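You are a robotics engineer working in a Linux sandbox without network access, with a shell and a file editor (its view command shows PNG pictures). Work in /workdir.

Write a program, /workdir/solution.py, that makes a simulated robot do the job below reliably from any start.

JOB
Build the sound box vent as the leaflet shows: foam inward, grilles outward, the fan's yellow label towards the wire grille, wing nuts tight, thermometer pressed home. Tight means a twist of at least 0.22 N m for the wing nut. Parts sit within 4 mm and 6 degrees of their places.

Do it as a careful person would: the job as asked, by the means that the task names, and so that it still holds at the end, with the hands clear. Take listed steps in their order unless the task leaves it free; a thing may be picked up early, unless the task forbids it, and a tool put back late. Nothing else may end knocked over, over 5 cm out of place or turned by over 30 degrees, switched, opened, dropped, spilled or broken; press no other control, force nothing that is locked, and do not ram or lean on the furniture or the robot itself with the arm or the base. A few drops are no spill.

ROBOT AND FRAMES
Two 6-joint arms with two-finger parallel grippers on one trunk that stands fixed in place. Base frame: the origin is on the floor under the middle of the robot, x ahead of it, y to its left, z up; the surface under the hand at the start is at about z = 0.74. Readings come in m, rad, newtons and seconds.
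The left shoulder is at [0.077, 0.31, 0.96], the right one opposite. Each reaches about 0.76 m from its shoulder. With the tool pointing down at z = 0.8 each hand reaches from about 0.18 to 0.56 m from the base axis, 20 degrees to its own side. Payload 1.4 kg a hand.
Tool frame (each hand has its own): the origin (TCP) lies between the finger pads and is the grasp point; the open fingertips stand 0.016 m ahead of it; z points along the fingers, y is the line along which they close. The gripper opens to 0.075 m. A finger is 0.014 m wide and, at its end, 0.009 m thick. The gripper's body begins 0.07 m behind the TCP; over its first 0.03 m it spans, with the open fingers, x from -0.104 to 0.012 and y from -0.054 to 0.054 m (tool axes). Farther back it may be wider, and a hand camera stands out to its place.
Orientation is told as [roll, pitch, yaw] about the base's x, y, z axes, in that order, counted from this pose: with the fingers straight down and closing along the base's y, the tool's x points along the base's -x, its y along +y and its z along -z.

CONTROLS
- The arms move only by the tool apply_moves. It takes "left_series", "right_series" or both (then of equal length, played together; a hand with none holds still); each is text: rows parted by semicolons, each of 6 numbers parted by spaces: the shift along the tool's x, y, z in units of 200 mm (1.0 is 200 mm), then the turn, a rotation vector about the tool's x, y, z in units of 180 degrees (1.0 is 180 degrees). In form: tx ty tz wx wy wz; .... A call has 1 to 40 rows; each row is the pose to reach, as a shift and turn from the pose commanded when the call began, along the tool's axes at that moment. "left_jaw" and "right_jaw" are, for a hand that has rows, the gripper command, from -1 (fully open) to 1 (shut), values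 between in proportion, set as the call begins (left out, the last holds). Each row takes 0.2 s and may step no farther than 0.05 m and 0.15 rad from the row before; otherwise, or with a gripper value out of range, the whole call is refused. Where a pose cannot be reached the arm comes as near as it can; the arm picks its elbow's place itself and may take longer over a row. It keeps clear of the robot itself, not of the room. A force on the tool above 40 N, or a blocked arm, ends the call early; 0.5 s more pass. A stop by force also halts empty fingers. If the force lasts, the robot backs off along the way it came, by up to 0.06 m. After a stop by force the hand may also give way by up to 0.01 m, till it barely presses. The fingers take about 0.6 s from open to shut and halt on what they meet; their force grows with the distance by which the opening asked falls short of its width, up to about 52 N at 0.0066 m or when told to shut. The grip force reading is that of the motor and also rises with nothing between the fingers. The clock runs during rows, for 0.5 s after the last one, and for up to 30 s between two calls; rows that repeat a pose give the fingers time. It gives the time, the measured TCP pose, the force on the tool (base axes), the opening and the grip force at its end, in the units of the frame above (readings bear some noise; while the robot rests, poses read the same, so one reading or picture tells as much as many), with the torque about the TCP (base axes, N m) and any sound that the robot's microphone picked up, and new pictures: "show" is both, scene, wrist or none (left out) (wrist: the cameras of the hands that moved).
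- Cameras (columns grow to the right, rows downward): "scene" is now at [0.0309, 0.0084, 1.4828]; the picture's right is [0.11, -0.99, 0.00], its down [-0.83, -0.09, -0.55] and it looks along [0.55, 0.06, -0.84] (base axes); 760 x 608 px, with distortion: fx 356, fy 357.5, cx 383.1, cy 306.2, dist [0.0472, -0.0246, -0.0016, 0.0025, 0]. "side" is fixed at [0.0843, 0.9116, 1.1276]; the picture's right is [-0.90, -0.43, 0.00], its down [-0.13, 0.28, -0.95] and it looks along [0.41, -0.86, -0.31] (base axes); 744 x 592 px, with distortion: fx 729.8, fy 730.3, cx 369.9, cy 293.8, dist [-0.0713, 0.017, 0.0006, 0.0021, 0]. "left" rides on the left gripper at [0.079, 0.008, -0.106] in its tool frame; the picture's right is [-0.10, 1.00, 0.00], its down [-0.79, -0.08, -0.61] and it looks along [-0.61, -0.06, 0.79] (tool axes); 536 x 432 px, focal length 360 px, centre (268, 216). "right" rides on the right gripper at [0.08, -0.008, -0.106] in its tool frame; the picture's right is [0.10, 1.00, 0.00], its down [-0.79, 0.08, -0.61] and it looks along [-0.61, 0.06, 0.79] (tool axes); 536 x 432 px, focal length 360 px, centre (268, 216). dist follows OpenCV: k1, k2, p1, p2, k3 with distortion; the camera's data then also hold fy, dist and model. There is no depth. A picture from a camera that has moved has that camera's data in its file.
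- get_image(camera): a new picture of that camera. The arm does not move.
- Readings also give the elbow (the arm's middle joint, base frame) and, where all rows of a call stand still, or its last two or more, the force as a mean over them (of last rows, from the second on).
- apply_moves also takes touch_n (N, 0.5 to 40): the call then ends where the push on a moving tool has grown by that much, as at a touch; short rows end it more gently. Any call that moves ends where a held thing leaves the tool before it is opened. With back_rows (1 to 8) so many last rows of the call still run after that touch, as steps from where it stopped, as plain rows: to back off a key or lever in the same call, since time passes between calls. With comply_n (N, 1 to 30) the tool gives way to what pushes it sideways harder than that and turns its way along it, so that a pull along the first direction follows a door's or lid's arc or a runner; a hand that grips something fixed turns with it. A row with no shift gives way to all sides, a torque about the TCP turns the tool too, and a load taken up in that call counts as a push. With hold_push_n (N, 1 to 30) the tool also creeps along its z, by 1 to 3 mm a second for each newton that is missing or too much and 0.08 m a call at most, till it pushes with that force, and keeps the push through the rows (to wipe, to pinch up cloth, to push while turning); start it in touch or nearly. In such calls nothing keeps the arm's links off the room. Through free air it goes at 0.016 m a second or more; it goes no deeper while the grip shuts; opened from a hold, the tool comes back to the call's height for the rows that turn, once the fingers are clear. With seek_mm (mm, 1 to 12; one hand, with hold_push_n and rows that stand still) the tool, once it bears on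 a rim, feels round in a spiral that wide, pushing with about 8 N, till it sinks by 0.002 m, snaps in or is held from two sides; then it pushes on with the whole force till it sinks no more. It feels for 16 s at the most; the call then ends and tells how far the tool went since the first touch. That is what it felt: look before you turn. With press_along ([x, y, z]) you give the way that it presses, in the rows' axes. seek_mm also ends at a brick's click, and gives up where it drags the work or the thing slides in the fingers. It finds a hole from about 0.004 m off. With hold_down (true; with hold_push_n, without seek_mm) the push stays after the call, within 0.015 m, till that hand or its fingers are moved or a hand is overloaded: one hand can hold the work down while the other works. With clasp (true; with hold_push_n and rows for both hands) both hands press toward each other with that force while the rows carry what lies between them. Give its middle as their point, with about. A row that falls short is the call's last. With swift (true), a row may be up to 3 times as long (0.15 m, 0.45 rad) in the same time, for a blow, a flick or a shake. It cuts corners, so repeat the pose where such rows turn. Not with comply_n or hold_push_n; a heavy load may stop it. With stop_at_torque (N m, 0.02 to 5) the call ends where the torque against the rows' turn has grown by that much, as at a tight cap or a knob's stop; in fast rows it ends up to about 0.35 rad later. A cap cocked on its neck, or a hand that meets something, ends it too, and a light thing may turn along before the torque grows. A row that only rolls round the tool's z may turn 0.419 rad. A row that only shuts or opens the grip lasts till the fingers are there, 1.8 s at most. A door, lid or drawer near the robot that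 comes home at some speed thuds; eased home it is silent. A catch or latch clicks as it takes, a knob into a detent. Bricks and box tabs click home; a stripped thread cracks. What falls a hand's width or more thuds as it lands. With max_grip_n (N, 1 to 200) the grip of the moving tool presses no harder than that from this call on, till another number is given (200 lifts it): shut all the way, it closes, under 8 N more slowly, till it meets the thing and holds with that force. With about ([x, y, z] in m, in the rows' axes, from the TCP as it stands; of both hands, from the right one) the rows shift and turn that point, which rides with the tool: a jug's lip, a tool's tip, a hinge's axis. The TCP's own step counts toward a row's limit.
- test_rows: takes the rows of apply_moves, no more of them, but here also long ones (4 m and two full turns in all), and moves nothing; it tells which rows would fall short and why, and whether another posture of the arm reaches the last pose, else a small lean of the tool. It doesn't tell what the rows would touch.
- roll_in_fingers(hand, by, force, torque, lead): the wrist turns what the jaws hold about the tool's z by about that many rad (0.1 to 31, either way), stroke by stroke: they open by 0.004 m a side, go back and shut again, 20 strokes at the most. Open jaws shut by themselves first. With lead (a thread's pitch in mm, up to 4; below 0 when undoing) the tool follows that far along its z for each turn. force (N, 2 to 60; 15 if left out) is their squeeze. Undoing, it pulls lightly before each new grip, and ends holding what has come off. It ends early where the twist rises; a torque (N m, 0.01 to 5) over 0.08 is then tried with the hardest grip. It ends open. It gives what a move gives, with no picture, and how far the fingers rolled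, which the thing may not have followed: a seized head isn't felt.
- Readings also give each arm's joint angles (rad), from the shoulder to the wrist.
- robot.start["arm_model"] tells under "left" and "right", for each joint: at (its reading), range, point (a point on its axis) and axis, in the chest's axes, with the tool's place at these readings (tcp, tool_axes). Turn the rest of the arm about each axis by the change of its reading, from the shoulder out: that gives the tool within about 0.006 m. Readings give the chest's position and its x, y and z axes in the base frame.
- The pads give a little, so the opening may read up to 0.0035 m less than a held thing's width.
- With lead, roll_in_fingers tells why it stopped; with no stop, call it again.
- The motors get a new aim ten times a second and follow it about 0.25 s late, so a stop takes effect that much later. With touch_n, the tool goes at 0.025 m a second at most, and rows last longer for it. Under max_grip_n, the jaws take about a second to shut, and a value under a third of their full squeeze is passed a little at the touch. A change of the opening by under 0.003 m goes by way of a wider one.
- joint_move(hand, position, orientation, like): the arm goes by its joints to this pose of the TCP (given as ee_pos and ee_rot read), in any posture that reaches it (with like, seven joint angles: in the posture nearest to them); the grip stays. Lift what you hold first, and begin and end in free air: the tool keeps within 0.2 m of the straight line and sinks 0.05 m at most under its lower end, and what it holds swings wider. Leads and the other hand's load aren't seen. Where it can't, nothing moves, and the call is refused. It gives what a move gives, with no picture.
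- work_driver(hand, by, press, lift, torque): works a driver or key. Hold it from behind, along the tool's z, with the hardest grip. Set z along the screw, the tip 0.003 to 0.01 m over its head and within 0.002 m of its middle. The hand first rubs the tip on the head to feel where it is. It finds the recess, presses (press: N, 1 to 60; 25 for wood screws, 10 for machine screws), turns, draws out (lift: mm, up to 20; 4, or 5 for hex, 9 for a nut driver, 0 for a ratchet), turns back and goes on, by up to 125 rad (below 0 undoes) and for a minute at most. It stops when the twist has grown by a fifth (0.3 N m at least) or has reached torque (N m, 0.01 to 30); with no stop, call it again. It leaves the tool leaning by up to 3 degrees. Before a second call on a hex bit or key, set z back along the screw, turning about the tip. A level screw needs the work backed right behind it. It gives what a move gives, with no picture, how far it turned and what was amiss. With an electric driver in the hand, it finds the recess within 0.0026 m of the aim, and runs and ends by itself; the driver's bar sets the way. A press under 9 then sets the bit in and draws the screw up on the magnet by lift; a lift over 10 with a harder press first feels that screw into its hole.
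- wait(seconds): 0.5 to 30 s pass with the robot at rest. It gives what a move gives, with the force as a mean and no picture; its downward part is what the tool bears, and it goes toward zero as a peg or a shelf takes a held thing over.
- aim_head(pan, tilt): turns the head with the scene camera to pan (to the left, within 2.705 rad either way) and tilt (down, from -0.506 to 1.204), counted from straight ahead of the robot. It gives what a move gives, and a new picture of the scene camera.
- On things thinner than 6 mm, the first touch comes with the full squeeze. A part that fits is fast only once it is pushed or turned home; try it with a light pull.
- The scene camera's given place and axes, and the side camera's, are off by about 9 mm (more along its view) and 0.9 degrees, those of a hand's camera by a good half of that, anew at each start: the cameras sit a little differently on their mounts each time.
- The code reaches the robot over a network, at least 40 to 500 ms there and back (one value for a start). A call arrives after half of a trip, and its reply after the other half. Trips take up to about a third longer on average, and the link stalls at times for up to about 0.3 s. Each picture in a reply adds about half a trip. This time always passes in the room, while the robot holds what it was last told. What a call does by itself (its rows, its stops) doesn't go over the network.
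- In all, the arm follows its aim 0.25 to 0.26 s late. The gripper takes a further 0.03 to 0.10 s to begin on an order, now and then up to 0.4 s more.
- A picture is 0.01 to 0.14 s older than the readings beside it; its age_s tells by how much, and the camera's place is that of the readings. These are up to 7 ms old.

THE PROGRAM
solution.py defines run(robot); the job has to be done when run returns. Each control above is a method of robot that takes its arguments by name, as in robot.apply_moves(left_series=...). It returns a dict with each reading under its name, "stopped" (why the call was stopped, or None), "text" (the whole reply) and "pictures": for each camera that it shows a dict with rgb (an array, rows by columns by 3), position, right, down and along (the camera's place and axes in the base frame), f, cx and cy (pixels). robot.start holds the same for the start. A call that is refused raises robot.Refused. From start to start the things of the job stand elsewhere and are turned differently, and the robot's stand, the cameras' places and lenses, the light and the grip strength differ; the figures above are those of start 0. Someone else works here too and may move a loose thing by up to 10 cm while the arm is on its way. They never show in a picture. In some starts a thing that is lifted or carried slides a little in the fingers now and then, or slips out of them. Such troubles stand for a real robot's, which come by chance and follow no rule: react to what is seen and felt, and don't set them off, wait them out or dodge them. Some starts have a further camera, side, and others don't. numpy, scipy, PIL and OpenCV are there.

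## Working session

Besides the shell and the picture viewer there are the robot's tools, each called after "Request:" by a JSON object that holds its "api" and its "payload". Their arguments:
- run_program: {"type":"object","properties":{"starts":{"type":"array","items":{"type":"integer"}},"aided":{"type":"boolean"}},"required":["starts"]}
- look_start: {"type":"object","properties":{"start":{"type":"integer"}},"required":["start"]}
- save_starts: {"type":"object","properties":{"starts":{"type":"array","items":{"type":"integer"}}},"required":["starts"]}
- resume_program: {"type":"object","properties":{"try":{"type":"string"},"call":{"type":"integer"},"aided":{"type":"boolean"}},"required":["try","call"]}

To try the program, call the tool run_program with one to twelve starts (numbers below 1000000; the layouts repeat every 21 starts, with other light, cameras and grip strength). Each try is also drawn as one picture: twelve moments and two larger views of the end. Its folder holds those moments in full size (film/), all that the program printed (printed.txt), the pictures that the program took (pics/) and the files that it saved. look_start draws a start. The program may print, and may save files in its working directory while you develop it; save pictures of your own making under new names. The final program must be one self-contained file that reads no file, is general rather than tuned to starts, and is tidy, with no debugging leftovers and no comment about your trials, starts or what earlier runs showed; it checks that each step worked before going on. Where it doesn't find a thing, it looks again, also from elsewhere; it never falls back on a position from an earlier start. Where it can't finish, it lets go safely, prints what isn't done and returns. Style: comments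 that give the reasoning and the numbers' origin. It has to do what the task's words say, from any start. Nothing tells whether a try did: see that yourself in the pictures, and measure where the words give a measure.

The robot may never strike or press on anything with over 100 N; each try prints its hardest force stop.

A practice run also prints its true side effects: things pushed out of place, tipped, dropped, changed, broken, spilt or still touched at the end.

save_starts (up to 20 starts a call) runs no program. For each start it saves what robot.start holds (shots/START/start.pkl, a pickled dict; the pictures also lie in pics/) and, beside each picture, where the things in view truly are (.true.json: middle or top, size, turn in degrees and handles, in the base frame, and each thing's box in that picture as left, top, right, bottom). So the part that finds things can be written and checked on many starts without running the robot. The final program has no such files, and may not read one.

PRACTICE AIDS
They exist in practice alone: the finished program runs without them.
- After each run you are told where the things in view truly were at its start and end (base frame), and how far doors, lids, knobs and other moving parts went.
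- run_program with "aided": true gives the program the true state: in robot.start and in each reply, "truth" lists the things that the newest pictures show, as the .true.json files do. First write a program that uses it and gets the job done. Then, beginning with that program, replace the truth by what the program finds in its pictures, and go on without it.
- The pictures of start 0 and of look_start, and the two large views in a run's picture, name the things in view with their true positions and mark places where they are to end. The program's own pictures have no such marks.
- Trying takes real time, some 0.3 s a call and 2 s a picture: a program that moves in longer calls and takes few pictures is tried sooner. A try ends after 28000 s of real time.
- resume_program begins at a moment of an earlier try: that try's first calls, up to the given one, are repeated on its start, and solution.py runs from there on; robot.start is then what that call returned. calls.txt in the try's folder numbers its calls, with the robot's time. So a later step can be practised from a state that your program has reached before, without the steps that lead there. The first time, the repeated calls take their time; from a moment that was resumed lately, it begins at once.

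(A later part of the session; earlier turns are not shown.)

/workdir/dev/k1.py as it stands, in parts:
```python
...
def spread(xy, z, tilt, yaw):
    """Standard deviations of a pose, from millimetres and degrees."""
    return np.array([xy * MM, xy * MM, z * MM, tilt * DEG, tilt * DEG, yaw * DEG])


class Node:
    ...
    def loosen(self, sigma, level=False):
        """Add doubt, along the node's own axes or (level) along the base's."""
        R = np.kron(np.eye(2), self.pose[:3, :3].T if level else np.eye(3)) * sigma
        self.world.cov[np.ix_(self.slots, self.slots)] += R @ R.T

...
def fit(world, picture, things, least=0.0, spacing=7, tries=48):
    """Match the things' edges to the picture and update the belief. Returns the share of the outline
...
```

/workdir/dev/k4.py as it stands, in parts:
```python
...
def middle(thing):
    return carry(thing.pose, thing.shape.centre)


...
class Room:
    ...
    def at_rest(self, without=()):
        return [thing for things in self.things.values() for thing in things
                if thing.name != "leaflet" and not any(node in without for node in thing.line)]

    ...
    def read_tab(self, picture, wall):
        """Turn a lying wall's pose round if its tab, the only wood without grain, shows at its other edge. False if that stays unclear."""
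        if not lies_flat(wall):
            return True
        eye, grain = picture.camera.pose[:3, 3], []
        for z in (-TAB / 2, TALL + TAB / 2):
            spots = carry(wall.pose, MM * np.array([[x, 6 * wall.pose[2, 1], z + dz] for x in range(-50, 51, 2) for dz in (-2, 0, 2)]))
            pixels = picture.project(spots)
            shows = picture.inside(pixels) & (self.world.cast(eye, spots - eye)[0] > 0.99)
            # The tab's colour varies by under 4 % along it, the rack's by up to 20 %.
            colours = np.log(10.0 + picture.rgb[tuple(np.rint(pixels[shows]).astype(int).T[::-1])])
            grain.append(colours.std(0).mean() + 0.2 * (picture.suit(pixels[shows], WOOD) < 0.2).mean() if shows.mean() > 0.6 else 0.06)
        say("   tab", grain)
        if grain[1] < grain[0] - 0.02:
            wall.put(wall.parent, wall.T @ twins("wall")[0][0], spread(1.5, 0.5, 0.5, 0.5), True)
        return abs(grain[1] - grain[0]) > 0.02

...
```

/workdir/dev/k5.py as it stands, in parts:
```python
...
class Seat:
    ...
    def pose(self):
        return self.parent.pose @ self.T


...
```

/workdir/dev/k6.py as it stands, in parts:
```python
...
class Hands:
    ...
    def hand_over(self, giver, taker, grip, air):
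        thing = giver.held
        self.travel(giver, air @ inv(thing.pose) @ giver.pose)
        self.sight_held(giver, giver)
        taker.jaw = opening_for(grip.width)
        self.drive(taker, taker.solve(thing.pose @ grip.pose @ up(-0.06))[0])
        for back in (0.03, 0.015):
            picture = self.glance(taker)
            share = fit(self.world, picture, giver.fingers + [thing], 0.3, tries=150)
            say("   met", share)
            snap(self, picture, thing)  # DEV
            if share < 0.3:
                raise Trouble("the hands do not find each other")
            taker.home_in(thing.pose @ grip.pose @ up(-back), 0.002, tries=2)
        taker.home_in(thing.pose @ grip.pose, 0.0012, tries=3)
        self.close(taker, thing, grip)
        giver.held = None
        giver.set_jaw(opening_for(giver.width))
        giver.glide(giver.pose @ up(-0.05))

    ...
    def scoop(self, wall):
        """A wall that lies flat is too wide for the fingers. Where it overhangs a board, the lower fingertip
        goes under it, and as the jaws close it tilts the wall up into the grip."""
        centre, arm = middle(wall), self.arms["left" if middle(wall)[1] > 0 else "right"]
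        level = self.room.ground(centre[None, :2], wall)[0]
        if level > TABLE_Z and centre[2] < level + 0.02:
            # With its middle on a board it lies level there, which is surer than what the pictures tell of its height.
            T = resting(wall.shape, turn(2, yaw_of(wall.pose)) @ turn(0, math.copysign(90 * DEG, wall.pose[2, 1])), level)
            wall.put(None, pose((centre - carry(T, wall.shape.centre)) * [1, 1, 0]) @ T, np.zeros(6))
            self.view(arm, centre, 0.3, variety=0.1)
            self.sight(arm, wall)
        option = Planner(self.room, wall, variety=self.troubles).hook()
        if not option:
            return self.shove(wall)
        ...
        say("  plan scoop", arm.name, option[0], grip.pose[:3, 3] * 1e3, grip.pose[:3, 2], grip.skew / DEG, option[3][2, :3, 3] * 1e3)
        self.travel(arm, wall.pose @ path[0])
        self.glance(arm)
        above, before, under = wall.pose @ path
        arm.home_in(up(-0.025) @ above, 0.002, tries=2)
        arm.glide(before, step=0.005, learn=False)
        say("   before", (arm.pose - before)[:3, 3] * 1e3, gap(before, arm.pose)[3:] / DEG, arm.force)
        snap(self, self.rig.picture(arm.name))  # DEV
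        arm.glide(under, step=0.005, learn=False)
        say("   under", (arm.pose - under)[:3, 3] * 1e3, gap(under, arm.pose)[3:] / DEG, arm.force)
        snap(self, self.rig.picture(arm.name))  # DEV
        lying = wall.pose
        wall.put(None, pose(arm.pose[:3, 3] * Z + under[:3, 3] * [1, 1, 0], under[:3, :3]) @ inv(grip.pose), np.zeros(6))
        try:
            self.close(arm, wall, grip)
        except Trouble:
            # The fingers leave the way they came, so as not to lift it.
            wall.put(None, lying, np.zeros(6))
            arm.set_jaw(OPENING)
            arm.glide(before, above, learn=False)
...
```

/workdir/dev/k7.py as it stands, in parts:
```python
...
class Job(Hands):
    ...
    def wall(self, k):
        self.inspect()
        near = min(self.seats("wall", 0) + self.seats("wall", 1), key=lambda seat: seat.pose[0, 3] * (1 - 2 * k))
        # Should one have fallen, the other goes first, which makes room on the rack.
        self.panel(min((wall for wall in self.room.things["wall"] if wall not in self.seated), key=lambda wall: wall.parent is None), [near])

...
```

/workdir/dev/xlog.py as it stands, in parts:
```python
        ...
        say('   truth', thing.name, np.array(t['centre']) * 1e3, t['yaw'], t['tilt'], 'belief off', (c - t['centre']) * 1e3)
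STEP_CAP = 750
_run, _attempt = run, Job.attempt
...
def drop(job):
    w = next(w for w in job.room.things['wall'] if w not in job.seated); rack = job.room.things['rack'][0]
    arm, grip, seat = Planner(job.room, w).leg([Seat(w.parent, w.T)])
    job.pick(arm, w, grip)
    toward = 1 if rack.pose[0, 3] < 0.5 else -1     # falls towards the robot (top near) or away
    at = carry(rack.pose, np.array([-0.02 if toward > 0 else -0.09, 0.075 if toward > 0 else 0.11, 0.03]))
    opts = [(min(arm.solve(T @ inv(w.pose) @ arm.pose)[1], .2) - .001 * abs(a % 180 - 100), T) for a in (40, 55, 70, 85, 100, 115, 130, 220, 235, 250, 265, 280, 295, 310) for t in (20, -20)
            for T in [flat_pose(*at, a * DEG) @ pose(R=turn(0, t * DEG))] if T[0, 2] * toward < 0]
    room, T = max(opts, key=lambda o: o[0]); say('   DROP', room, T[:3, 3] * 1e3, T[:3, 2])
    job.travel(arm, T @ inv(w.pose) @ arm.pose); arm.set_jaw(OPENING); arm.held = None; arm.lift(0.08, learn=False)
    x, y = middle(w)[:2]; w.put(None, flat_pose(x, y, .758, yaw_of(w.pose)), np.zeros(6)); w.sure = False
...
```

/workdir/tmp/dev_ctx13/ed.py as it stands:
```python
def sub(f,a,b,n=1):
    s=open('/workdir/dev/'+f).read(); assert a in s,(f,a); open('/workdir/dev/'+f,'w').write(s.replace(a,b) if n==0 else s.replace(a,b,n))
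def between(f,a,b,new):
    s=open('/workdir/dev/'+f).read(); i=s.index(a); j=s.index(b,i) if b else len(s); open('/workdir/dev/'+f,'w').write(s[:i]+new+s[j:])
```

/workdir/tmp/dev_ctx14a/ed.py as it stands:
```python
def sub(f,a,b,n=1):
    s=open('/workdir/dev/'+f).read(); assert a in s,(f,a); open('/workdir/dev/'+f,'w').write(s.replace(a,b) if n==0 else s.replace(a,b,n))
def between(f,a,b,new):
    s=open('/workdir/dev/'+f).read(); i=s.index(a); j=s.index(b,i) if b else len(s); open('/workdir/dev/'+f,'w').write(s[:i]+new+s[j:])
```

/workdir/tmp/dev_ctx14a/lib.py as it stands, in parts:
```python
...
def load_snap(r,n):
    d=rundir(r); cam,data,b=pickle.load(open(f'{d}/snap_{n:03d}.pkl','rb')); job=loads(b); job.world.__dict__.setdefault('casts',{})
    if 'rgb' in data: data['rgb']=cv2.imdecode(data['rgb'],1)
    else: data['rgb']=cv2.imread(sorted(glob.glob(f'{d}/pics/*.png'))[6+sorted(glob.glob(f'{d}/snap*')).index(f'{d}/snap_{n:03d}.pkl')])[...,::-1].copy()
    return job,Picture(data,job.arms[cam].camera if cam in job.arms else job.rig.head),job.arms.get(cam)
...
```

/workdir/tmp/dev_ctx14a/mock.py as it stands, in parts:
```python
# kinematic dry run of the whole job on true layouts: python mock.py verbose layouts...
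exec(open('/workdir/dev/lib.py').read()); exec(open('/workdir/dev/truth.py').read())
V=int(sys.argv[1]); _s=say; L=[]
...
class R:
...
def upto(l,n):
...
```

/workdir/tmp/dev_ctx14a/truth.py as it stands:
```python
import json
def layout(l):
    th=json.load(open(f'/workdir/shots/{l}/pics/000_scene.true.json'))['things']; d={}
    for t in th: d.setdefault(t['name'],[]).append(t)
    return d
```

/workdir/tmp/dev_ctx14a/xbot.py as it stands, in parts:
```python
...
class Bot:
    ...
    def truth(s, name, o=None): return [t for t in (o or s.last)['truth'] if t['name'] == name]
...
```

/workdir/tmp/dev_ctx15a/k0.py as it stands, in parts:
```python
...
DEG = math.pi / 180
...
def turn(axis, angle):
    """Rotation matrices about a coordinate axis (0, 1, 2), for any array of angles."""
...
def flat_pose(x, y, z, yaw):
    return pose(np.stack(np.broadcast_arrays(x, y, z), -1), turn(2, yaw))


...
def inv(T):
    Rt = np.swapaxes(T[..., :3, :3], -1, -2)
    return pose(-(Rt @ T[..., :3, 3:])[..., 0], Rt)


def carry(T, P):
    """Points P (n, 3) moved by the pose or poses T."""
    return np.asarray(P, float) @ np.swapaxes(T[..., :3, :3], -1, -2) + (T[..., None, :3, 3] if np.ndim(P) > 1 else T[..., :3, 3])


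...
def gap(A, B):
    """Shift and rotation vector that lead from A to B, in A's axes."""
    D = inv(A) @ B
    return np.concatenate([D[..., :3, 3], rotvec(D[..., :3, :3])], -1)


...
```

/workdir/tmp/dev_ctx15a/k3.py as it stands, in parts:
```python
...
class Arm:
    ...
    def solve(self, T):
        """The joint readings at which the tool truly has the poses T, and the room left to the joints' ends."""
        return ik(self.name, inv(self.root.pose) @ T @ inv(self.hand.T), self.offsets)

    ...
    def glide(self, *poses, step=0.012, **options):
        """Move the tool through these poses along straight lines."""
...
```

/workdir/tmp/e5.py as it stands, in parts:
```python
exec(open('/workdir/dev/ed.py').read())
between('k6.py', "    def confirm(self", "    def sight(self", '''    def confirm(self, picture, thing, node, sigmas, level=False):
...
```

View /workdir/tmp/a.png

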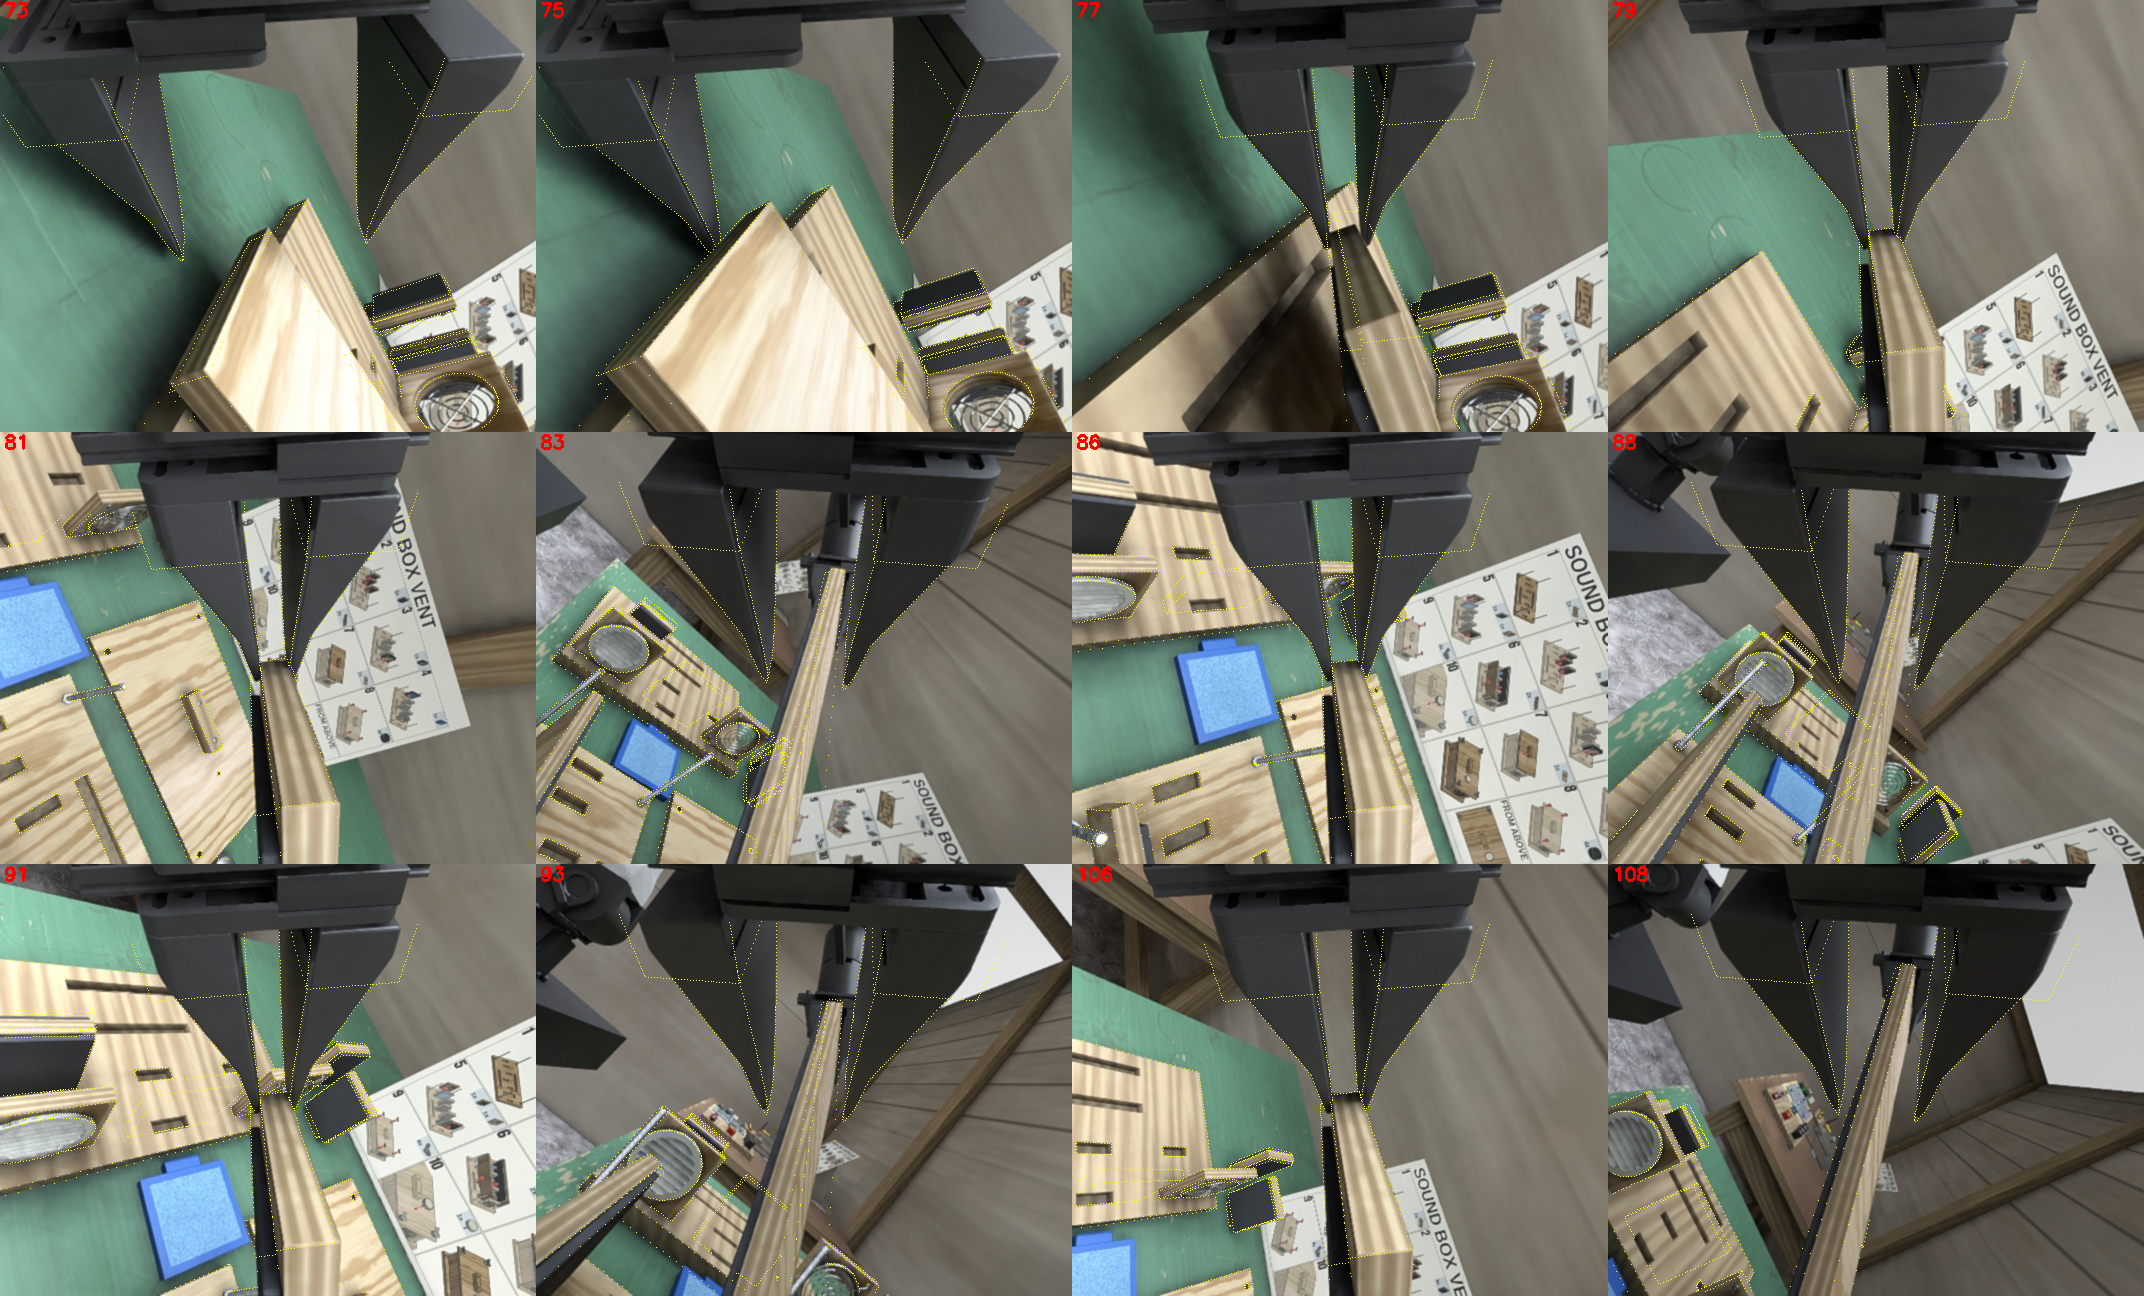

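```bash
cd /workdir; export OMP_NUM_THREADS=1 OPENBLAS_NUM_THREADS=1; python - <<'EOF'
exec(open('/workdir/dev/ed.py').read())
sub('k6.py','''            share = fit(self.world, picture, giver.fingers + [thing], 0.3, tries=150)
''','''            share = fit(self.world, picture, giver.fingers + [thing], 0.45, tries=150)
            if share < 0.45:
                # A long thing in a shallow grip may stand some degrees out of the pads' plane.
                giver.grasp.loosen(spread(2, 2, 2, 2))
                share = fit(self.world, picture, giver.fingers + [thing], 0.3, tries=250)
''')
sub('k6.py','centre[2] < level + 0.02:','centre[2] < level + 0.014:')
sub('k6.py','''        arm.glide(under, step=0.005, learn=False)
''','''        arm.glide(under, step=0.005, learn=False)
        # A fingertip that grazes the table stays some 4 mm behind, which the aim then makes up for.
        arm.glide(pose(np.clip((under - arm.pose)[:3, 3] * [1, 1, 0], -0.006, 0.006)) @ under, learn=False)
''')
sub('k4.py','''        return abs(grain[1] - grain[0]) > 0.02''','''        # With no tab at either edge, it is rather the rack's own edge that was taken for a wall.
        return min(grain) < 0.055 and abs(grain[1] - grain[0]) > 0.02''')
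between('xlog.py','    toward = 1 if','    room, T = max','''    along = rack.pose[0, 3] < 0.5
    at = carry(rack.pose, np.array([0.0, 0.055, 0.03] if along else [0.0, 0.15, 0.03]))
    opts = [(min(arm.solve(T @ inv(w.pose) @ arm.pose)[1], .2), T) for a in ((12, 192) if along else (50, 230)) for t in (20, -20)
            for T in [flat_pose(*at, a * DEG) @ pose(R=turn(0, t * DEG))] if (T[1, 2] > 0 if along else T[0, 2] < 0)]
''')
sub('xlog.py','STEP_CAP = 750','STEP_CAP = 400')
EOF
cat > tmp/t6.py <<'EOF'
exec(open('/workdir/dev/lib.py').read())
ims=[]
for n in (83,88,93,98,103):
    job,pic,arm=load_snap('036_start246',n); g=job.arms['left']; w=g.held; T=inv(arm.pose)@w.pose; t=time.time()
    a=fit(job.world,pic,g.fingers+[w],.45,tries=150); g.grasp.loosen(spread(2,2,2,2)); b=fit(job.world,pic,g.fingers+[w],.3,tries=250)
    print(n,a,b,gap(T,inv(arm.pose)@w.pose)[:3]*1e3,gap(T,inv(arm.pose)@w.pose)[3:]/DEG,time.time()-t)
EOF
cat > tmp/t5.py <<'EOF'
import sys; sys.argv=['x','1']
exec(open('/workdir/dev/mock.py').read())
for l in (15,19):
    R.n=R.rows=0; job=upto(l,4); job.wall(0); _s2=say; say=_s; 
    drop(job); say=_s2
    print([ (t.name,middle(t)) for t in job.room.at_rest() if t.name in ('baffle','wall')])
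EOF
(python tmp/t6.py > tmp/o1.txt 2>&1 & python tmp/t5.py > tmp/o2.txt 2>&1; wait); cat tmp/o1.txt; grep "DROP\|Error\|Trouble\|^\[" tmp/o2.txt | cut -c1-400
```

```text
83 0.2416944971046107 0.8130454258129106 [0.67 8.98 2.01] [ 0.26  0.41 -3.54] 0.5626800060272217
88 0.22100405444597032 0.7690057167799508 [ 0.98  8.93 -0.03] [ 0.32 -0.42 -3.59] 0.5597152709960938
93 0.21394181953955765 0.787154414416925 [ 0.22 13.33 -3.07] [ 0.91 -0.65 -4.64] 0.549271821975708
98 0.19248205410846025 0.8197877208309806 [ 1.9  13.8  -4.87] [ 1.71 -1.51 -5.18] 0.5623490810394287
103 0.20461424384724852 0.7905714462170746 [ 0.56 14.09 -3.35] [ 1.79 -0.95 -5.25] 0.5481834411621094
   DROP 0.20 [447.1 326.0 788.0] [-0.1 0.3 0.9]
[('wall', array([ 0.32, -0.02,  0.8 ])), ('wall', array([0.44, 0.34, 0.8 ])), ('baffle', array([ 0.39, -0.07,  0.79])), ('baffle', array([0.69, 0.31, 0.79])), ('baffle', array([0.66, 0.24, 0.79]))]
   DROP 0.20 [545.4 495.0 788.0] [-0.3 0.2 0.9]
[('wall', array([0.35, 0.05, 0.8 ])), ('wall', array([0.53, 0.51, 0.8 ])), ('baffle', array([0.4 , 0.09, 0.79])), ('baffle', array([0.52, 0.6 , 0.79])), ('baffle', array([0.78, 0.34, 0.79]))]
```

```bash
cd /workdir; export OMP_NUM_THREADS=1 OPENBLAS_NUM_THREADS=1; python - <<'EOF'
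exec(open('/workdir/dev/ed.py').read())
sub('k6.py','for back in (0.03, 0.015):','for back in (0.04, 0.02):')
exec(open('/workdir/dev/truth.py').read()) if False else None
EOF
python - <<'EOF'
exec(open('/workdir/dev/lib.py').read()); exec(open('/workdir/dev/truth.py').read())
for l in range(21):
    D=layout(l); print(l,'rack',np.round(D['blue dust filter'][0]['centre'][:2],2),D['blue dust filter'][0]['yaw'],'floor',np.round(D['vent floor'][0]['centre'][:2],2),[tuple(np.round(t['centre'],3).tolist()) for t in D['foam baffle']])
EOF
```

```text
0 rack [0.46 0.21] 1.0 floor [ 0.37 -0.01] [(0.35, 0.269, 0.797), (0.703, 0.308, 0.788), (0.416, 0.515, 0.788)]
1 rack [0.55 0.27] -7.0 floor [0.43 0.05] [(0.448, 0.343, 0.797), (0.552, 0.331, 0.797), (0.595, 0.533, 0.788)]
2 rack [0.46 0.12] 0.0 floor [ 0.38 -0.1 ] [(0.518, 0.386, 0.788), (0.653, 0.12, 0.788), (0.322, 0.086, 0.788)]
3 rack [0.48 0.3 ] 0.0 floor [0.38 0.1 ] [(0.374, 0.359, 0.797), (0.479, 0.359, 0.797), (0.371, 0.603, 0.788)]
4 rack [0.57 0.32] 1.0 floor [0.47 0.11] [(0.468, 0.379, 0.797), (0.572, 0.603, 0.788), (0.678, 0.383, 0.797)]
5 rack [0.57 0.22] 1.0 floor [ 0.43 -0.01] [(0.378, 0.477, 0.788), (0.568, 0.272, 0.797), (0.645, 0.472, 0.788)]
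6 rack [0.56 0.26] -1.0 floor [0.46 0.03] [(0.457, 0.323, 0.797), (0.433, 0.516, 0.788), (0.621, 0.557, 0.788)]
7 rack [0.56 0.18] 0.0 floor [ 0.5  -0.03] [(0.656, 0.424, 0.788), (0.435, 0.438, 0.788), (0.79, 0.237, 0.788)]
8 rack [0.57 0.17] 1.0 floor [ 0.48 -0.04] [(0.373, 0.241, 0.788), (0.568, 0.224, 0.797), (0.783, 0.193, 0.788)]
9 rack [0.45 0.21] -1.0 floor [ 0.38 -0.09] [(0.344, 0.268, 0.797), (0.675, 0.266, 0.75), (0.554, 0.266, 0.797)]
10 rack [0.51 0.32] 0.0 floor [0.41 0.11] [(0.405, 0.382, 0.797), (0.431, 0.572, 0.788), (0.781, 0.354, 0.788)]
11 rack [0.54 0.32] -1.0 floor [0.44 0.06] [(0.435, 0.383, 0.797), (0.579, 0.577, 0.788), (0.645, 0.378, 0.797)]
12 rack [0.57 0.24] 2.0 floor [ 0.46 -0.03] [(0.467, 0.292, 0.797), (0.572, 0.295, 0.797), (0.504, 0.492, 0.788)]
13 rack [0.45 0.17] 0.0 floor [ 0.37 -0.06] [(0.343, 0.229, 0.797), (0.448, 0.23, 0.797), (0.373, 0.434, 0.788)]
14 rack [0.5  0.17] -1.0 floor [ 0.35 -0.09] [(0.329, 0.408, 0.788), (0.5, 0.223, 0.797), (0.531, 0.414, 0.788)]
15 rack [0.45 0.27] 2.0 floor [ 0.38 -0.03] [(0.342, 0.325, 0.797), (0.686, 0.307, 0.788), (0.657, 0.243, 0.788)]
16 rack [0.55 0.26] 3.0 floor [0.44 0.05] [(0.495, 0.511, 0.788), (0.546, 0.318, 0.797), (0.612, 0.525, 0.788)]
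17 rack [0.46 0.22] 0.0 floor [ 0.37 -0.01] [(0.355, 0.282, 0.797), (0.567, 0.497, 0.788), (0.446, 0.186, 0.788)]
18 rack [0.56 0.13] -2.0 floor [ 0.48 -0.09] [(0.362, 0.139, 0.788), (0.567, 0.184, 0.797), (0.612, 0.41, 0.788)]
19 rack [0.55 0.34] 1.0 floor [0.46 0.09] [(0.442, 0.4, 0.797), (0.521, 0.605, 0.788), (0.778, 0.342, 0.788)]
20 rack [0.56 0.16] -2.0 floor [ 0.48 -0.09] [(0.458, 0.219, 0.797), (0.484, 0.437, 0.788), (0.724, 0.413, 0.788)]
```

```bash
cd /workdir; export OMP_NUM_THREADS=1 OPENBLAS_NUM_THREADS=1; python - <<'EOF'
exec(open('/workdir/dev/ed.py').read())
sub('xlog.py','along = rack.pose[0, 3] < 0.5','along = rack.pose[1, 3] > 0.245')
sub('xlog.py','(50, 230)','(100, 280)')
sub('xlog.py','[0.0, 0.15, 0.03]','[0.03, 0.165, 0.03]')
EOF
sed -i 's/(15,19)/(17,)/' tmp/t5.py; python tmp/t5.py 2>&1 | grep "DROP\|Error\|Trouble\|^\[" | cut -c1-400; ./mk.sh "(1,3,10,11,'drop')"
```

```text
   DROP 0.20 [490.0 390.0 788.0] [-0.3 -0.1 0.9]
[('wall', array([ 0.32, -0.  ,  0.8 ])), ('wall', array([0.47, 0.39, 0.8 ])), ('baffle', array([ 0.39, -0.05,  0.79])), ('baffle', array([0.57, 0.5 , 0.79])), ('baffle', array([0.45, 0.19, 0.79]))]
```

Request:
{"api": "run_program", "payload": {"starts": [246,248], "aided": true}}

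```text
start 246: the program ran to its end; ended at 595 s after 156 calls; force stops 0; side effects: none; picture: runs/037_start246/film.png
truly, at the start (base frame, m): vent floor middle [0.376, -0.026, 0.807], turned -92.0 degrees; side wall middle [0.444, 0.444, 0.797], turned 2.0 degrees; side wall middle [0.445, 0.389, 0.797], turned 2.0 degrees; foam baffle middle [0.342, 0.325, 0.797], turned 2.0 degrees; foam baffle middle [0.686, 0.307, 0.788], turned 175.0 degrees; foam baffle middle [0.657, 0.243, 0.788], turned 91.0 degrees; louvre panel middle [0.331, 0.267, 0.797], turned 2.0 degrees; wire grille panel middle [0.567, 0.273, 0.797], turned 2.0 degrees; blue dust filter middle [0.449, 0.271, 0.797], turned 2.0 degrees; cooling fan middle [0.449, -0.264, 0.818], turned 122.0 degrees; vent lid middle [0.59, 0.0, 0.755], turned -90.0 degrees; rubber buffer middle [0.314, -0.257, 0.782], turned -87.0 degrees; rubber buffer middle [0.317, -0.312, 0.782], turned -87.0 degrees; rubber buffer middle [0.32, -0.367, 0.782], turned -87.0 degrees; rubber buffer middle [0.324, -0.422, 0.782], turned -87.0 degrees; wing nut middle [0.374, -0.254, 0.787], turned 3.0 degrees
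truly, at the end (base frame, m): vent floor middle [0.376, -0.026, 0.807], turned -92.0 degrees; side wall middle [0.431, 0.379, 0.768], turned 10.0 degrees; side wall middle [0.322, -0.023, 0.795], turned -92.0 degrees; foam baffle middle [0.388, -0.074, 0.795], turned -2.0 degrees; foam baffle middle [0.686, 0.307, 0.788], turned 175.0 degrees; foam baffle middle [0.657, 0.243, 0.788], turned 91.0 degrees; louvre panel middle [0.331, 0.267, 0.797], turned 2.0 degrees; wire grille panel middle [0.567, 0.273, 0.797], turned 2.0 degrees; blue dust filter middle [0.449, 0.271, 0.797], turned 2.0 degrees; cooling fan middle [0.449, -0.264, 0.818], turned 122.0 degrees; vent lid middle [0.59, 0.0, 0.755], turned -90.0 degrees; rubber buffer middle [0.314, -0.257, 0.782], turned -87.0 degrees; rubber buffer middle [0.317, -0.312, 0.782], turned -87.0 degrees; rubber buffer middle [0.32, -0.367, 0.782], turned -87.0 degrees; rubber buffer middle [0.324, -0.422, 0.782], turned -87.0 degrees; wing nut middle [0.374, -0.254, 0.787], turned 3.0 degrees
side wall 2 of 2: the wall lies flat where no finger gets under it
Stopped: the job takes too long.
Not done: side wall 2 of 2, lid, buffer 1 of 4, buffer 2 of 4, buffer 3 of 4, buffer 4 of 4, wing nut started 1 of 4, wing nut started 2 of 4, wing nut started 3 of 4, wing nut started 4 of 4, wing nut tight 1 of 4, wing nut tight 2 of 4, wing nut tight 3 of 4, wing nut tight 4 of 4, wing nut still tight 1 of 2, wing nut still tight 2 of 2, thermometer.

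start 248: the program ran to its end; ended at 405 s after 142 calls; force stops 0; side effects: none; picture: runs/037_start248/film.png
truly, at the start (base frame, m): vent floor middle [0.373, -0.006, 0.807], turned -92.0 degrees; side wall middle [0.46, 0.397, 0.797], turned 0.0 degrees; side wall middle [0.46, 0.342, 0.797], turned 0.0 degrees; foam baffle middle [0.355, 0.282, 0.797], turned 0.0 degrees; foam baffle middle [0.567, 0.497, 0.788], turned 87.0 degrees; foam baffle middle [0.446, 0.186, 0.788], turned -6.0 degrees; louvre panel middle [0.342, 0.224, 0.797], turned 0.0 degrees; wire grille panel middle [0.578, 0.224, 0.797], turned 0.0 degrees; blue dust filter middle [0.46, 0.225, 0.797], turned 0.0 degrees; cooling fan middle [0.488, -0.395, 0.818], turned 143.0 degrees; vent lid middle [0.59, 0.0, 0.755], turned -90.0 degrees; rubber buffer middle [0.348, -0.268, 0.782], turned -97.0 degrees; rubber buffer middle [0.341, -0.322, 0.782], turned -97.0 degrees; rubber buffer middle [0.334, -0.377, 0.782], turned -97.0 degrees; rubber buffer middle [0.328, -0.432, 0.782], turned -97.0 degrees; wing nut middle [0.408, -0.275, 0.787], turned -7.0 degrees
truly, at the end (base frame, m): vent floor middle [0.373, -0.006, 0.807], turned -92.0 degrees; side wall middle [0.427, -0.008, 0.795], turned 88.0 degrees; side wall middle [0.319, -0.005, 0.795], turned -92.0 degrees; foam baffle middle [0.385, -0.054, 0.795], turned -2.0 degrees; foam baffle middle [0.567, 0.497, 0.788], turned 87.0 degrees; foam baffle middle [0.446, 0.186, 0.788], turned -6.0 degrees; louvre panel middle [0.341, 0.224, 0.797], turned 1.0 degrees; wire grille panel middle [0.578, 0.224, 0.797], turned 0.0 degrees; blue dust filter middle [0.46, 0.218, 0.797], turned 0.0 degrees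; cooling fan middle [0.488, -0.395, 0.818], turned 143.0 degrees; vent lid middle [0.59, 0.0, 0.755], turned -90.0 degrees; rubber buffer middle [0.348, -0.268, 0.782], turned -97.0 degrees; rubber buffer middle [0.341, -0.322, 0.782], turned -97.0 degrees; rubber buffer middle [0.334, -0.377, 0.782], turned -97.0 degrees; rubber buffer middle [0.328, -0.432, 0.782], turned -97.0 degrees; wing nut middle [0.408, -0.275, 0.787], turned -7.0 degrees
The vent is built.
```

```bash
cd /workdir; for r in 037_start246 037_start248; do echo $r; sed -n '/== step 11/,$p' runs/$r/out.txt | grep -v "glance\|@\|aim\|find rack\|find tray\|find floor\|find lid" | cut -c1-170 | head -62; done; ls runs/037_start246/snap* | xargs -n1 basename | tr '\n' ' '
```

```text
037_start246
== step 11 side wall 2 of 2 call 73 cpu 55.84 t 190.50
  plan wall ((left [0.0 2.2 73.0] [0.1 0.0 -1.0] rack447,456,2)) 2.45 2 0
   confirm wall 0 0.76 0.95 [0.3 0.3 0.0] [-0.1 -0.2 0.0]
   width 0.0158 0.0164 grip off [-0.9 0.7 0.3] [-0.1 -0.3 -0.0]
   lifted 20.91 [0.6 0.6 -2.7]
   DROP 0.20 [451.3 340.2 788.1] [-0.1 0.3 0.9]
   inspect baffle (0.80 0.82) [-0.4 0.2 -1.6] [-0.1 -0.1 -0.2]
   inspect wall (0.82 0.83) [0.0 0.0 -0.1] [0.0 1.2 0.0]
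   tab (0.06 0.06)
   find wall False -0.69 (0.42 -4037.08 18959.24) (-0.05 -0.29 -0.37 0.20 0.31 -1.85) 869 [409.0 289.8 766.8] [-1.0 -0.2 0.0] 101.99
   tab (0.37 0.26)
   find wall False 0.11 (0.64 -770.61 3840.61) (0.31 0.10 1.11 0.01 -0.21 -0.06 0.48 -1.66) 16641 [386.1 287.8 766.6] [-0.0 1.0 0.0] 2.55
   tab (0.02413 0.24)
   find wall False 2.24 (0.99 -25.62 19162.26) (1.74 1.57 0.05 0.67 1.73 -2.18) 38813 [430.2 394.5 760.1] [-0.2 1.0 0.0] 11.07
   tab (0.02413 0.24)
   truth wall [431.0 379.0 768.0] 10.00 90 belief off [-0.8 15.5 -7.9]
   confirm wall 0 0.95 0.98 [1.6 -0.0 -0.8] [0.0 -0.1 0.0]
  TROUBLE the wall lies flat where no finger gets under it 96
   tab (0.03377 0.42)
   find wall False 2.12 (0.96 -97.25 35869.85) (2.62 2.57 -0.21 -0.32 2.56 -1.73) 725 [431.9 394.1 766.3] [-0.2 1.0 0.0] 11.17
   tab (0.03377 0.42)
   truth wall [431.0 379.0 768.0] 10.00 90 belief off [0.9 15.1 -1.7]
   confirm wall 0 0.97 0.98 [-0.2 -0.0 -0.1] [-0.0 -0.1 0.0]
  TROUBLE the wall lies flat where no finger gets under it 100
   tab (0.02806 0.33)
   find wall False 1.98 (0.90 -0.0001842 26916.78) (2.48 2.15 -0.39 -0.21 2.19 -1.76) 509 [433.5 394.4 766.3] [-0.2 1.0 0.0] 11.38
   tab (0.02806 0.33)
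   truth wall [431.0 379.0 768.0] 10.00 90 belief off [2.5 15.4 -1.7]
   confirm wall 0 0.92 0.99 [-0.1 -0.0 -0.1] [-0.0 -0.0 -0.0]
  TROUBLE the wall lies flat where no finger gets under it 106
   tab (0.04331 0.48)
   find wall False 1.89 (0.87 -209.70 31350.10) (2.39 2.32 0.13 -0.41 2.34 -1.81) 509 [433.3 394.5 766.3] [-0.2 1.0 -0.0] 11.40
   tab (0.04331 0.48)
   truth wall [431.0 379.0 768.0] 10.00 90 belief off [2.3 15.5 -1.7]
   confirm wall 0 0.91 0.98 [-0.1 -0.0 -0.2] [0.0 -0.0 -0.0]
  TROUBLE the wall lies flat where no finger gets under it 111
   tab (0.03462 0.30)
   find wall False 2.01 (0.90 6.39e-05 27479.18) (2.51 2.18 0.08 -0.47 2.32 -1.75) 581 [433.3 394.5 766.3] [-0.2 1.0 -0.0] 11.41
   tab (0.03462 0.30)
   truth wall [431.0 379.0 768.0] 10.00 90 belief off [2.3 15.5 -1.7]
   confirm wall 0 0.98 0.98 [-0.3 0.0 -0.3] [0.0 -0.0 0.0]
  TROUBLE the wall lies flat where no finger gets under it 117
   tab (0.17 0.02923)
   find wall False 2.14 (0.94 -0.000224 36958.50) (2.64 2.60 -0.01 -0.23 2.64 -1.82) 1157 [432.0 393.3 766.3] [-0.2 1.0 0.0] 10.79
   tab (0.02923 0.17)
   truth wall [431.0 379.0 768.0] 10.00 90 belief off [1.0 14.3 -1.7]
   confirm wall 0 0.91 0.98 [1.5 -0.0 0.7] [0.0 -0.6 0.0]
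  TROUBLE the wall lies flat where no finger gets under it 121
   tab (0.03121 0.27)
   find wall False 2.19 (0.97 233.71 35895.49) (2.69 2.52 -0.40 -0.20 2.52 -1.71) 653 [432.1 394.1 766.3] [-0.2 1.0 0.0] 11.16
   tab (0.03121 0.27)
   truth wall [431.0 379.0 768.0] 10.00 90 belief off [1.1 15.1 -1.7]
   confirm wall 0 0.85 0.98 [-0.1 0.0 0.3] [0.0 0.1 -0.0]
  TROUBLE the wall lies flat where no finger gets under it 127
FAILED ^^^^^^^^^^^^^^^^^^^^^^^^^^^^^^^^^^^^^^^^^^^^^^^^^^^^^^^^^^^^^^^^^^^^^^^^^^^^^^^^^^^^^^^^^^^^^^^^^^^^^^^^^^^^^^
  File "solution.py", line 2498, in panel
    self.bring(thing, seats)
    ~~~~~~~~~~^^^^^^^^^^^^^^
  File "solution.py", line 2147, in bring
    (self.scoop if thing.name == "wall" and lies_flat(thing) else self.rake)(thing)
    ~~~~~~~~~~~~~~~~~~~~~~~~~~~~~~~~~~~~~~~~~~~~~~~~~~~~~~~~~~~~~~~~~~~~~~~~^^^^^^^
  File "solution.py", line 2306, in scoop
037_start248
== step 11 side wall 2 of 2 call 64 cpu 61.94 t 187.50
  plan wall ((left [0.0 2.2 73.0] [0.1 0.0 -1.0] rack456,387,-1)) 2.43 2 0
   confirm wall 0 0.77 0.95 [0.1 0.5 0.0] [-0.2 0.0 0.1]
   width 0.0159 0.0164 grip off [2.1 -0.6 1.9] [-0.0 0.5 -0.2]
   lifted 19.00 [0.3 -0.5 -3.3]
   DROP 0.20 [485.7 381.0 787.8] [-0.3 -0.1 0.9]
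   inspect baffle (0.81 0.85) [0.1 -0.1 -1.4] [-0.3 -0.4 -0.1]
   inspect wall (0.81 0.82) [0.0 -0.0 0.0] [-0.0 0.2 -0.0]
   tab (0.06 0.24)
   find wall False 1.18 (0.45 23812.45 27671.74) (-0.03 0.97 0.64 0.11 1.18 -1.28) 3749 [408.5 490.9 748.3] [1.0 0.1 0.0] -82.72
   tab (0.06 0.24)
   tab (0.23 0.34)
   find wall False -0.06493 (0.18 5846.43 32444.07) (0.40 -0.06 0.08 -0.20 0.44 -0.78) 3603 [399.8 487.0 747.9] [1.0 0.1 0.0] -82.58
   tab (0.02627 0.14)
   find wall False 1.56 (0.54 3503.80 4085.73) (1.21 0.31 0.42 -0.13 -0.24 -0.53 1.56 -1.38) 21825 [419.7 374.3 765.7] [-1.0 -0.1 -0.0] 97.18
   tab (0.01146 0.11)
   find wall False 1.95 (0.70 18249.42 26224.73) (2.45 2.13 2.17 -0.20 2.21 -1.10) 8237 [418.0 372.9 766.6] [-1.0 -0.1 0.0] 97.40
   tab (0.01146 0.11)
   truth wall [423.0 379.0 768.0] 98.00 90 belief off [-5.0 -6.1 -1.4]
   confirm wall 0 0.59 0.98 [-0.9 -0.4 0.1] [0.3 0.1 -0.1]
  plan scoop left 2.50 [139.1 2.2 31.0] [-0.8 -0.0 -0.6] 18.55 [413.1 503.1 787.9]
   before [0.5 -0.4 0.8] [-0.1 0.3 0.1] [-1.1 -4.2 1.4]
   under [0.2 -1.9 1.1] [0.3 0.3 -1.3] [-0.9 3.0 -0.1]
   width 0.0165 0.0164 grip off [1.1 -0.5 1.4] [0.3 0.3 -1.3]
   confirm wall 0 0.61 0.96 [-0.4 -2.4 8.2] [-0.5 3.3 0.8]
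  meeting left [0.0 1.0 0.0 -0.8 0.0 -0.6] [0.0 1.0 0.0 0.4 0.0 -0.9] [382.9 1.6 953.7] 0.59 [-6.1 -8.2 118.2 29.1 -40.3 59.5] [63.6 -1.0 136.1 -19.7 -34.0 38.1]
   confirm wall 0 0.60 0.96 [0.1 0.3 0.2] [0.0 -0.0 -0.1]
   met 0.87
   met 0.86
   width 0.0159 0.0164 grip off [0.2 0.3 0.3] [-0.1 -0.2 0.1]
  plan wall ((right [-0.0 2.2 72.7] [0.4 0.0 -0.9] floor418,-16,87)) 2.68 2 0
   confirm wall 0 0.79 0.80 [0.1 -0.0 -1.2] [-0.0 0.0 -0.2]
   confirm wall 0 0.77 0.81 [0.3 0.0 -0.4] [-0.0 -0.2 -0.0]
   down 5.38 [-3.9 -1.6 7.5] [3.2 2.0 -0.2] [-0.8 -0.6 1.0]
   down 2.99 [2.7 0.4 4.0] [0.3 1.0 -0.5] [2.1 -0.7 1.2]
   down 0.95 [0.4 -2.0 0.5] [0.0 -0.4 -0.4] [2.7 1.1 -0.7]
   confirm wall 0 0.86 0.96 [0.1 -0.2 -0.4] [0.1 -0.3 0.0]
   lies [0.1 -0.2 -0.4] [0.1 -0.3 0.0]
   truth wall [427.0 -8.0 795.0] 88.00 0 belief off [-12.0 -8.3 -1.0]
== end call 142 t 405.10
snap_006.pkl snap_008.pkl snap_011.pkl snap_013.pkl snap_015.pkl snap_017.pkl snap_024.pkl snap_038.pkl snap_041.pkl snap_044.pkl snap_053.pkl snap_061.pkl snap_073.pkl snap_075.pkl snap_087.pkl snap_090.pkl snap_094.pkl snap_096.pkl snap_098.pkl snap_100.pkl snap_104.pkl snap_106.pkl snap_109.pkl snap_111.pkl snap_115.pkl snap_117.pkl snap_119.pkl snap_121.pkl snap_125.pkl snap_127.pkl snap_131.pkl snap_134.pkl snap_136.pkl snap_138.pkl snap_143.pkl snap_145.pkl snap_148.pkl snap_150.pkl snap_154.pkl 
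```

```bash
cd /workdir && cat dev/strip.py && cat dev/strip_subs.py && python dev/strip.py tmp/final.py; wc tmp/final.py
```

```text
"""Build the final solution from k0..k7, without logging."""
import ast, re, sys, builtins, symtable
src = ''.join(open(f'/workdir/dev/k{n}.py').read() for n in range(8))
lines = src.split('\n'); drop = set()
for node in ast.walk(ast.parse(src)):
    if isinstance(node, ast.Expr) and isinstance(node.value, ast.Call) and getattr(node.value.func, 'id', '') in ('say', 'snap', 'tell'):
        drop |= set(range(node.lineno - 1, node.end_lineno))
drop |= {k for k, l in enumerate(lines) if '# DEV' in l}
out = '\n'.join(l for k, l in enumerate(lines) if k not in drop)
exec(open('/workdir/dev/strip_subs.py').read())
for a, b in SUBS:
    assert out.count(a) >= 1, a
    out = out.replace(a, b)
out = out.rstrip('\n') + '\n'
tree = ast.parse(out)
open(sys.argv[1], 'w').write(out)
# leftovers
top = symtable.symtable(out, 'x', 'exec'); glob = {s.get_name() for s in top.get_symbols() if s.is_assigned() or s.is_imported() or s.is_namespace()}
def walk(t):
    for s in t.get_symbols():
        if s.is_global() and s.is_referenced() and s.get_name() not in glob and not hasattr(builtins, s.get_name()): print('undefined', t.get_name(), s.get_name())
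    for c in t.get_children(): walk(c)
walk(top)
loads = {n.id for n in ast.walk(tree) if isinstance(n, ast.Name) and isinstance(n.ctx, ast.Load)}
print('unused globals', sorted(glob - loads))
for f in ast.walk(tree):
    if isinstance(f, ast.FunctionDef):
        st = {n.id for n in ast.walk(f) if isinstance(n, ast.Name) and isinstance(n.ctx, ast.Store)} | {h.name for h in ast.walk(f) if isinstance(h, ast.ExceptHandler) and h.name} | {a.arg for a in f.args.args}
        ld = {n.id for n in ast.walk(f) if isinstance(n, ast.Name) and isinstance(n.ctx, ast.Load)}
        un = st - ld - {'_', 'self'}
        if un: print('unused in', f.name, f.lineno, un)
        for h in ast.walk(f):
            if isinstance(h, ast.ExceptHandler) and h.name and h.name not in {n.id for n in ast.walk(h) if isinstance(n, ast.Name)}: print('unused except', f.name, h.lineno)
ast_ = {n.attr for n in ast.walk(tree) if isinstance(n, ast.Attribute) and isinstance(n.ctx, ast.Store)}
ald = {n.attr for n in ast.walk(tree) if isinstance(n, ast.Attribute) and isinstance(n.ctx, ast.Load)}
print('attributes never read', sorted(ast_ - ald))
meth = {m.name for c in ast.walk(tree) if isinstance(c, ast.ClassDef) for m in c.body if isinstance(m, ast.FunctionDef)}
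print('methods never used', sorted(m for m in meth - ald if not m.startswith('__')))
print(len(out.split('\n')), 'lines; longest', max(map(len, out.split('\n'))))
SUBS = []
unused globals ['_']
unused in glance 1701 {'fingers'}
unused in sight_held 1742 {'merit'}
unused in wind 2548 {'trouble'}
unused except wind 2566
unused in thermometer 2599 {'trouble'}
unused except thermometer 2610
attributes never read []
methods never used []
2682 lines; longest 159
  2681  19608 152385 tmp/final.py
```

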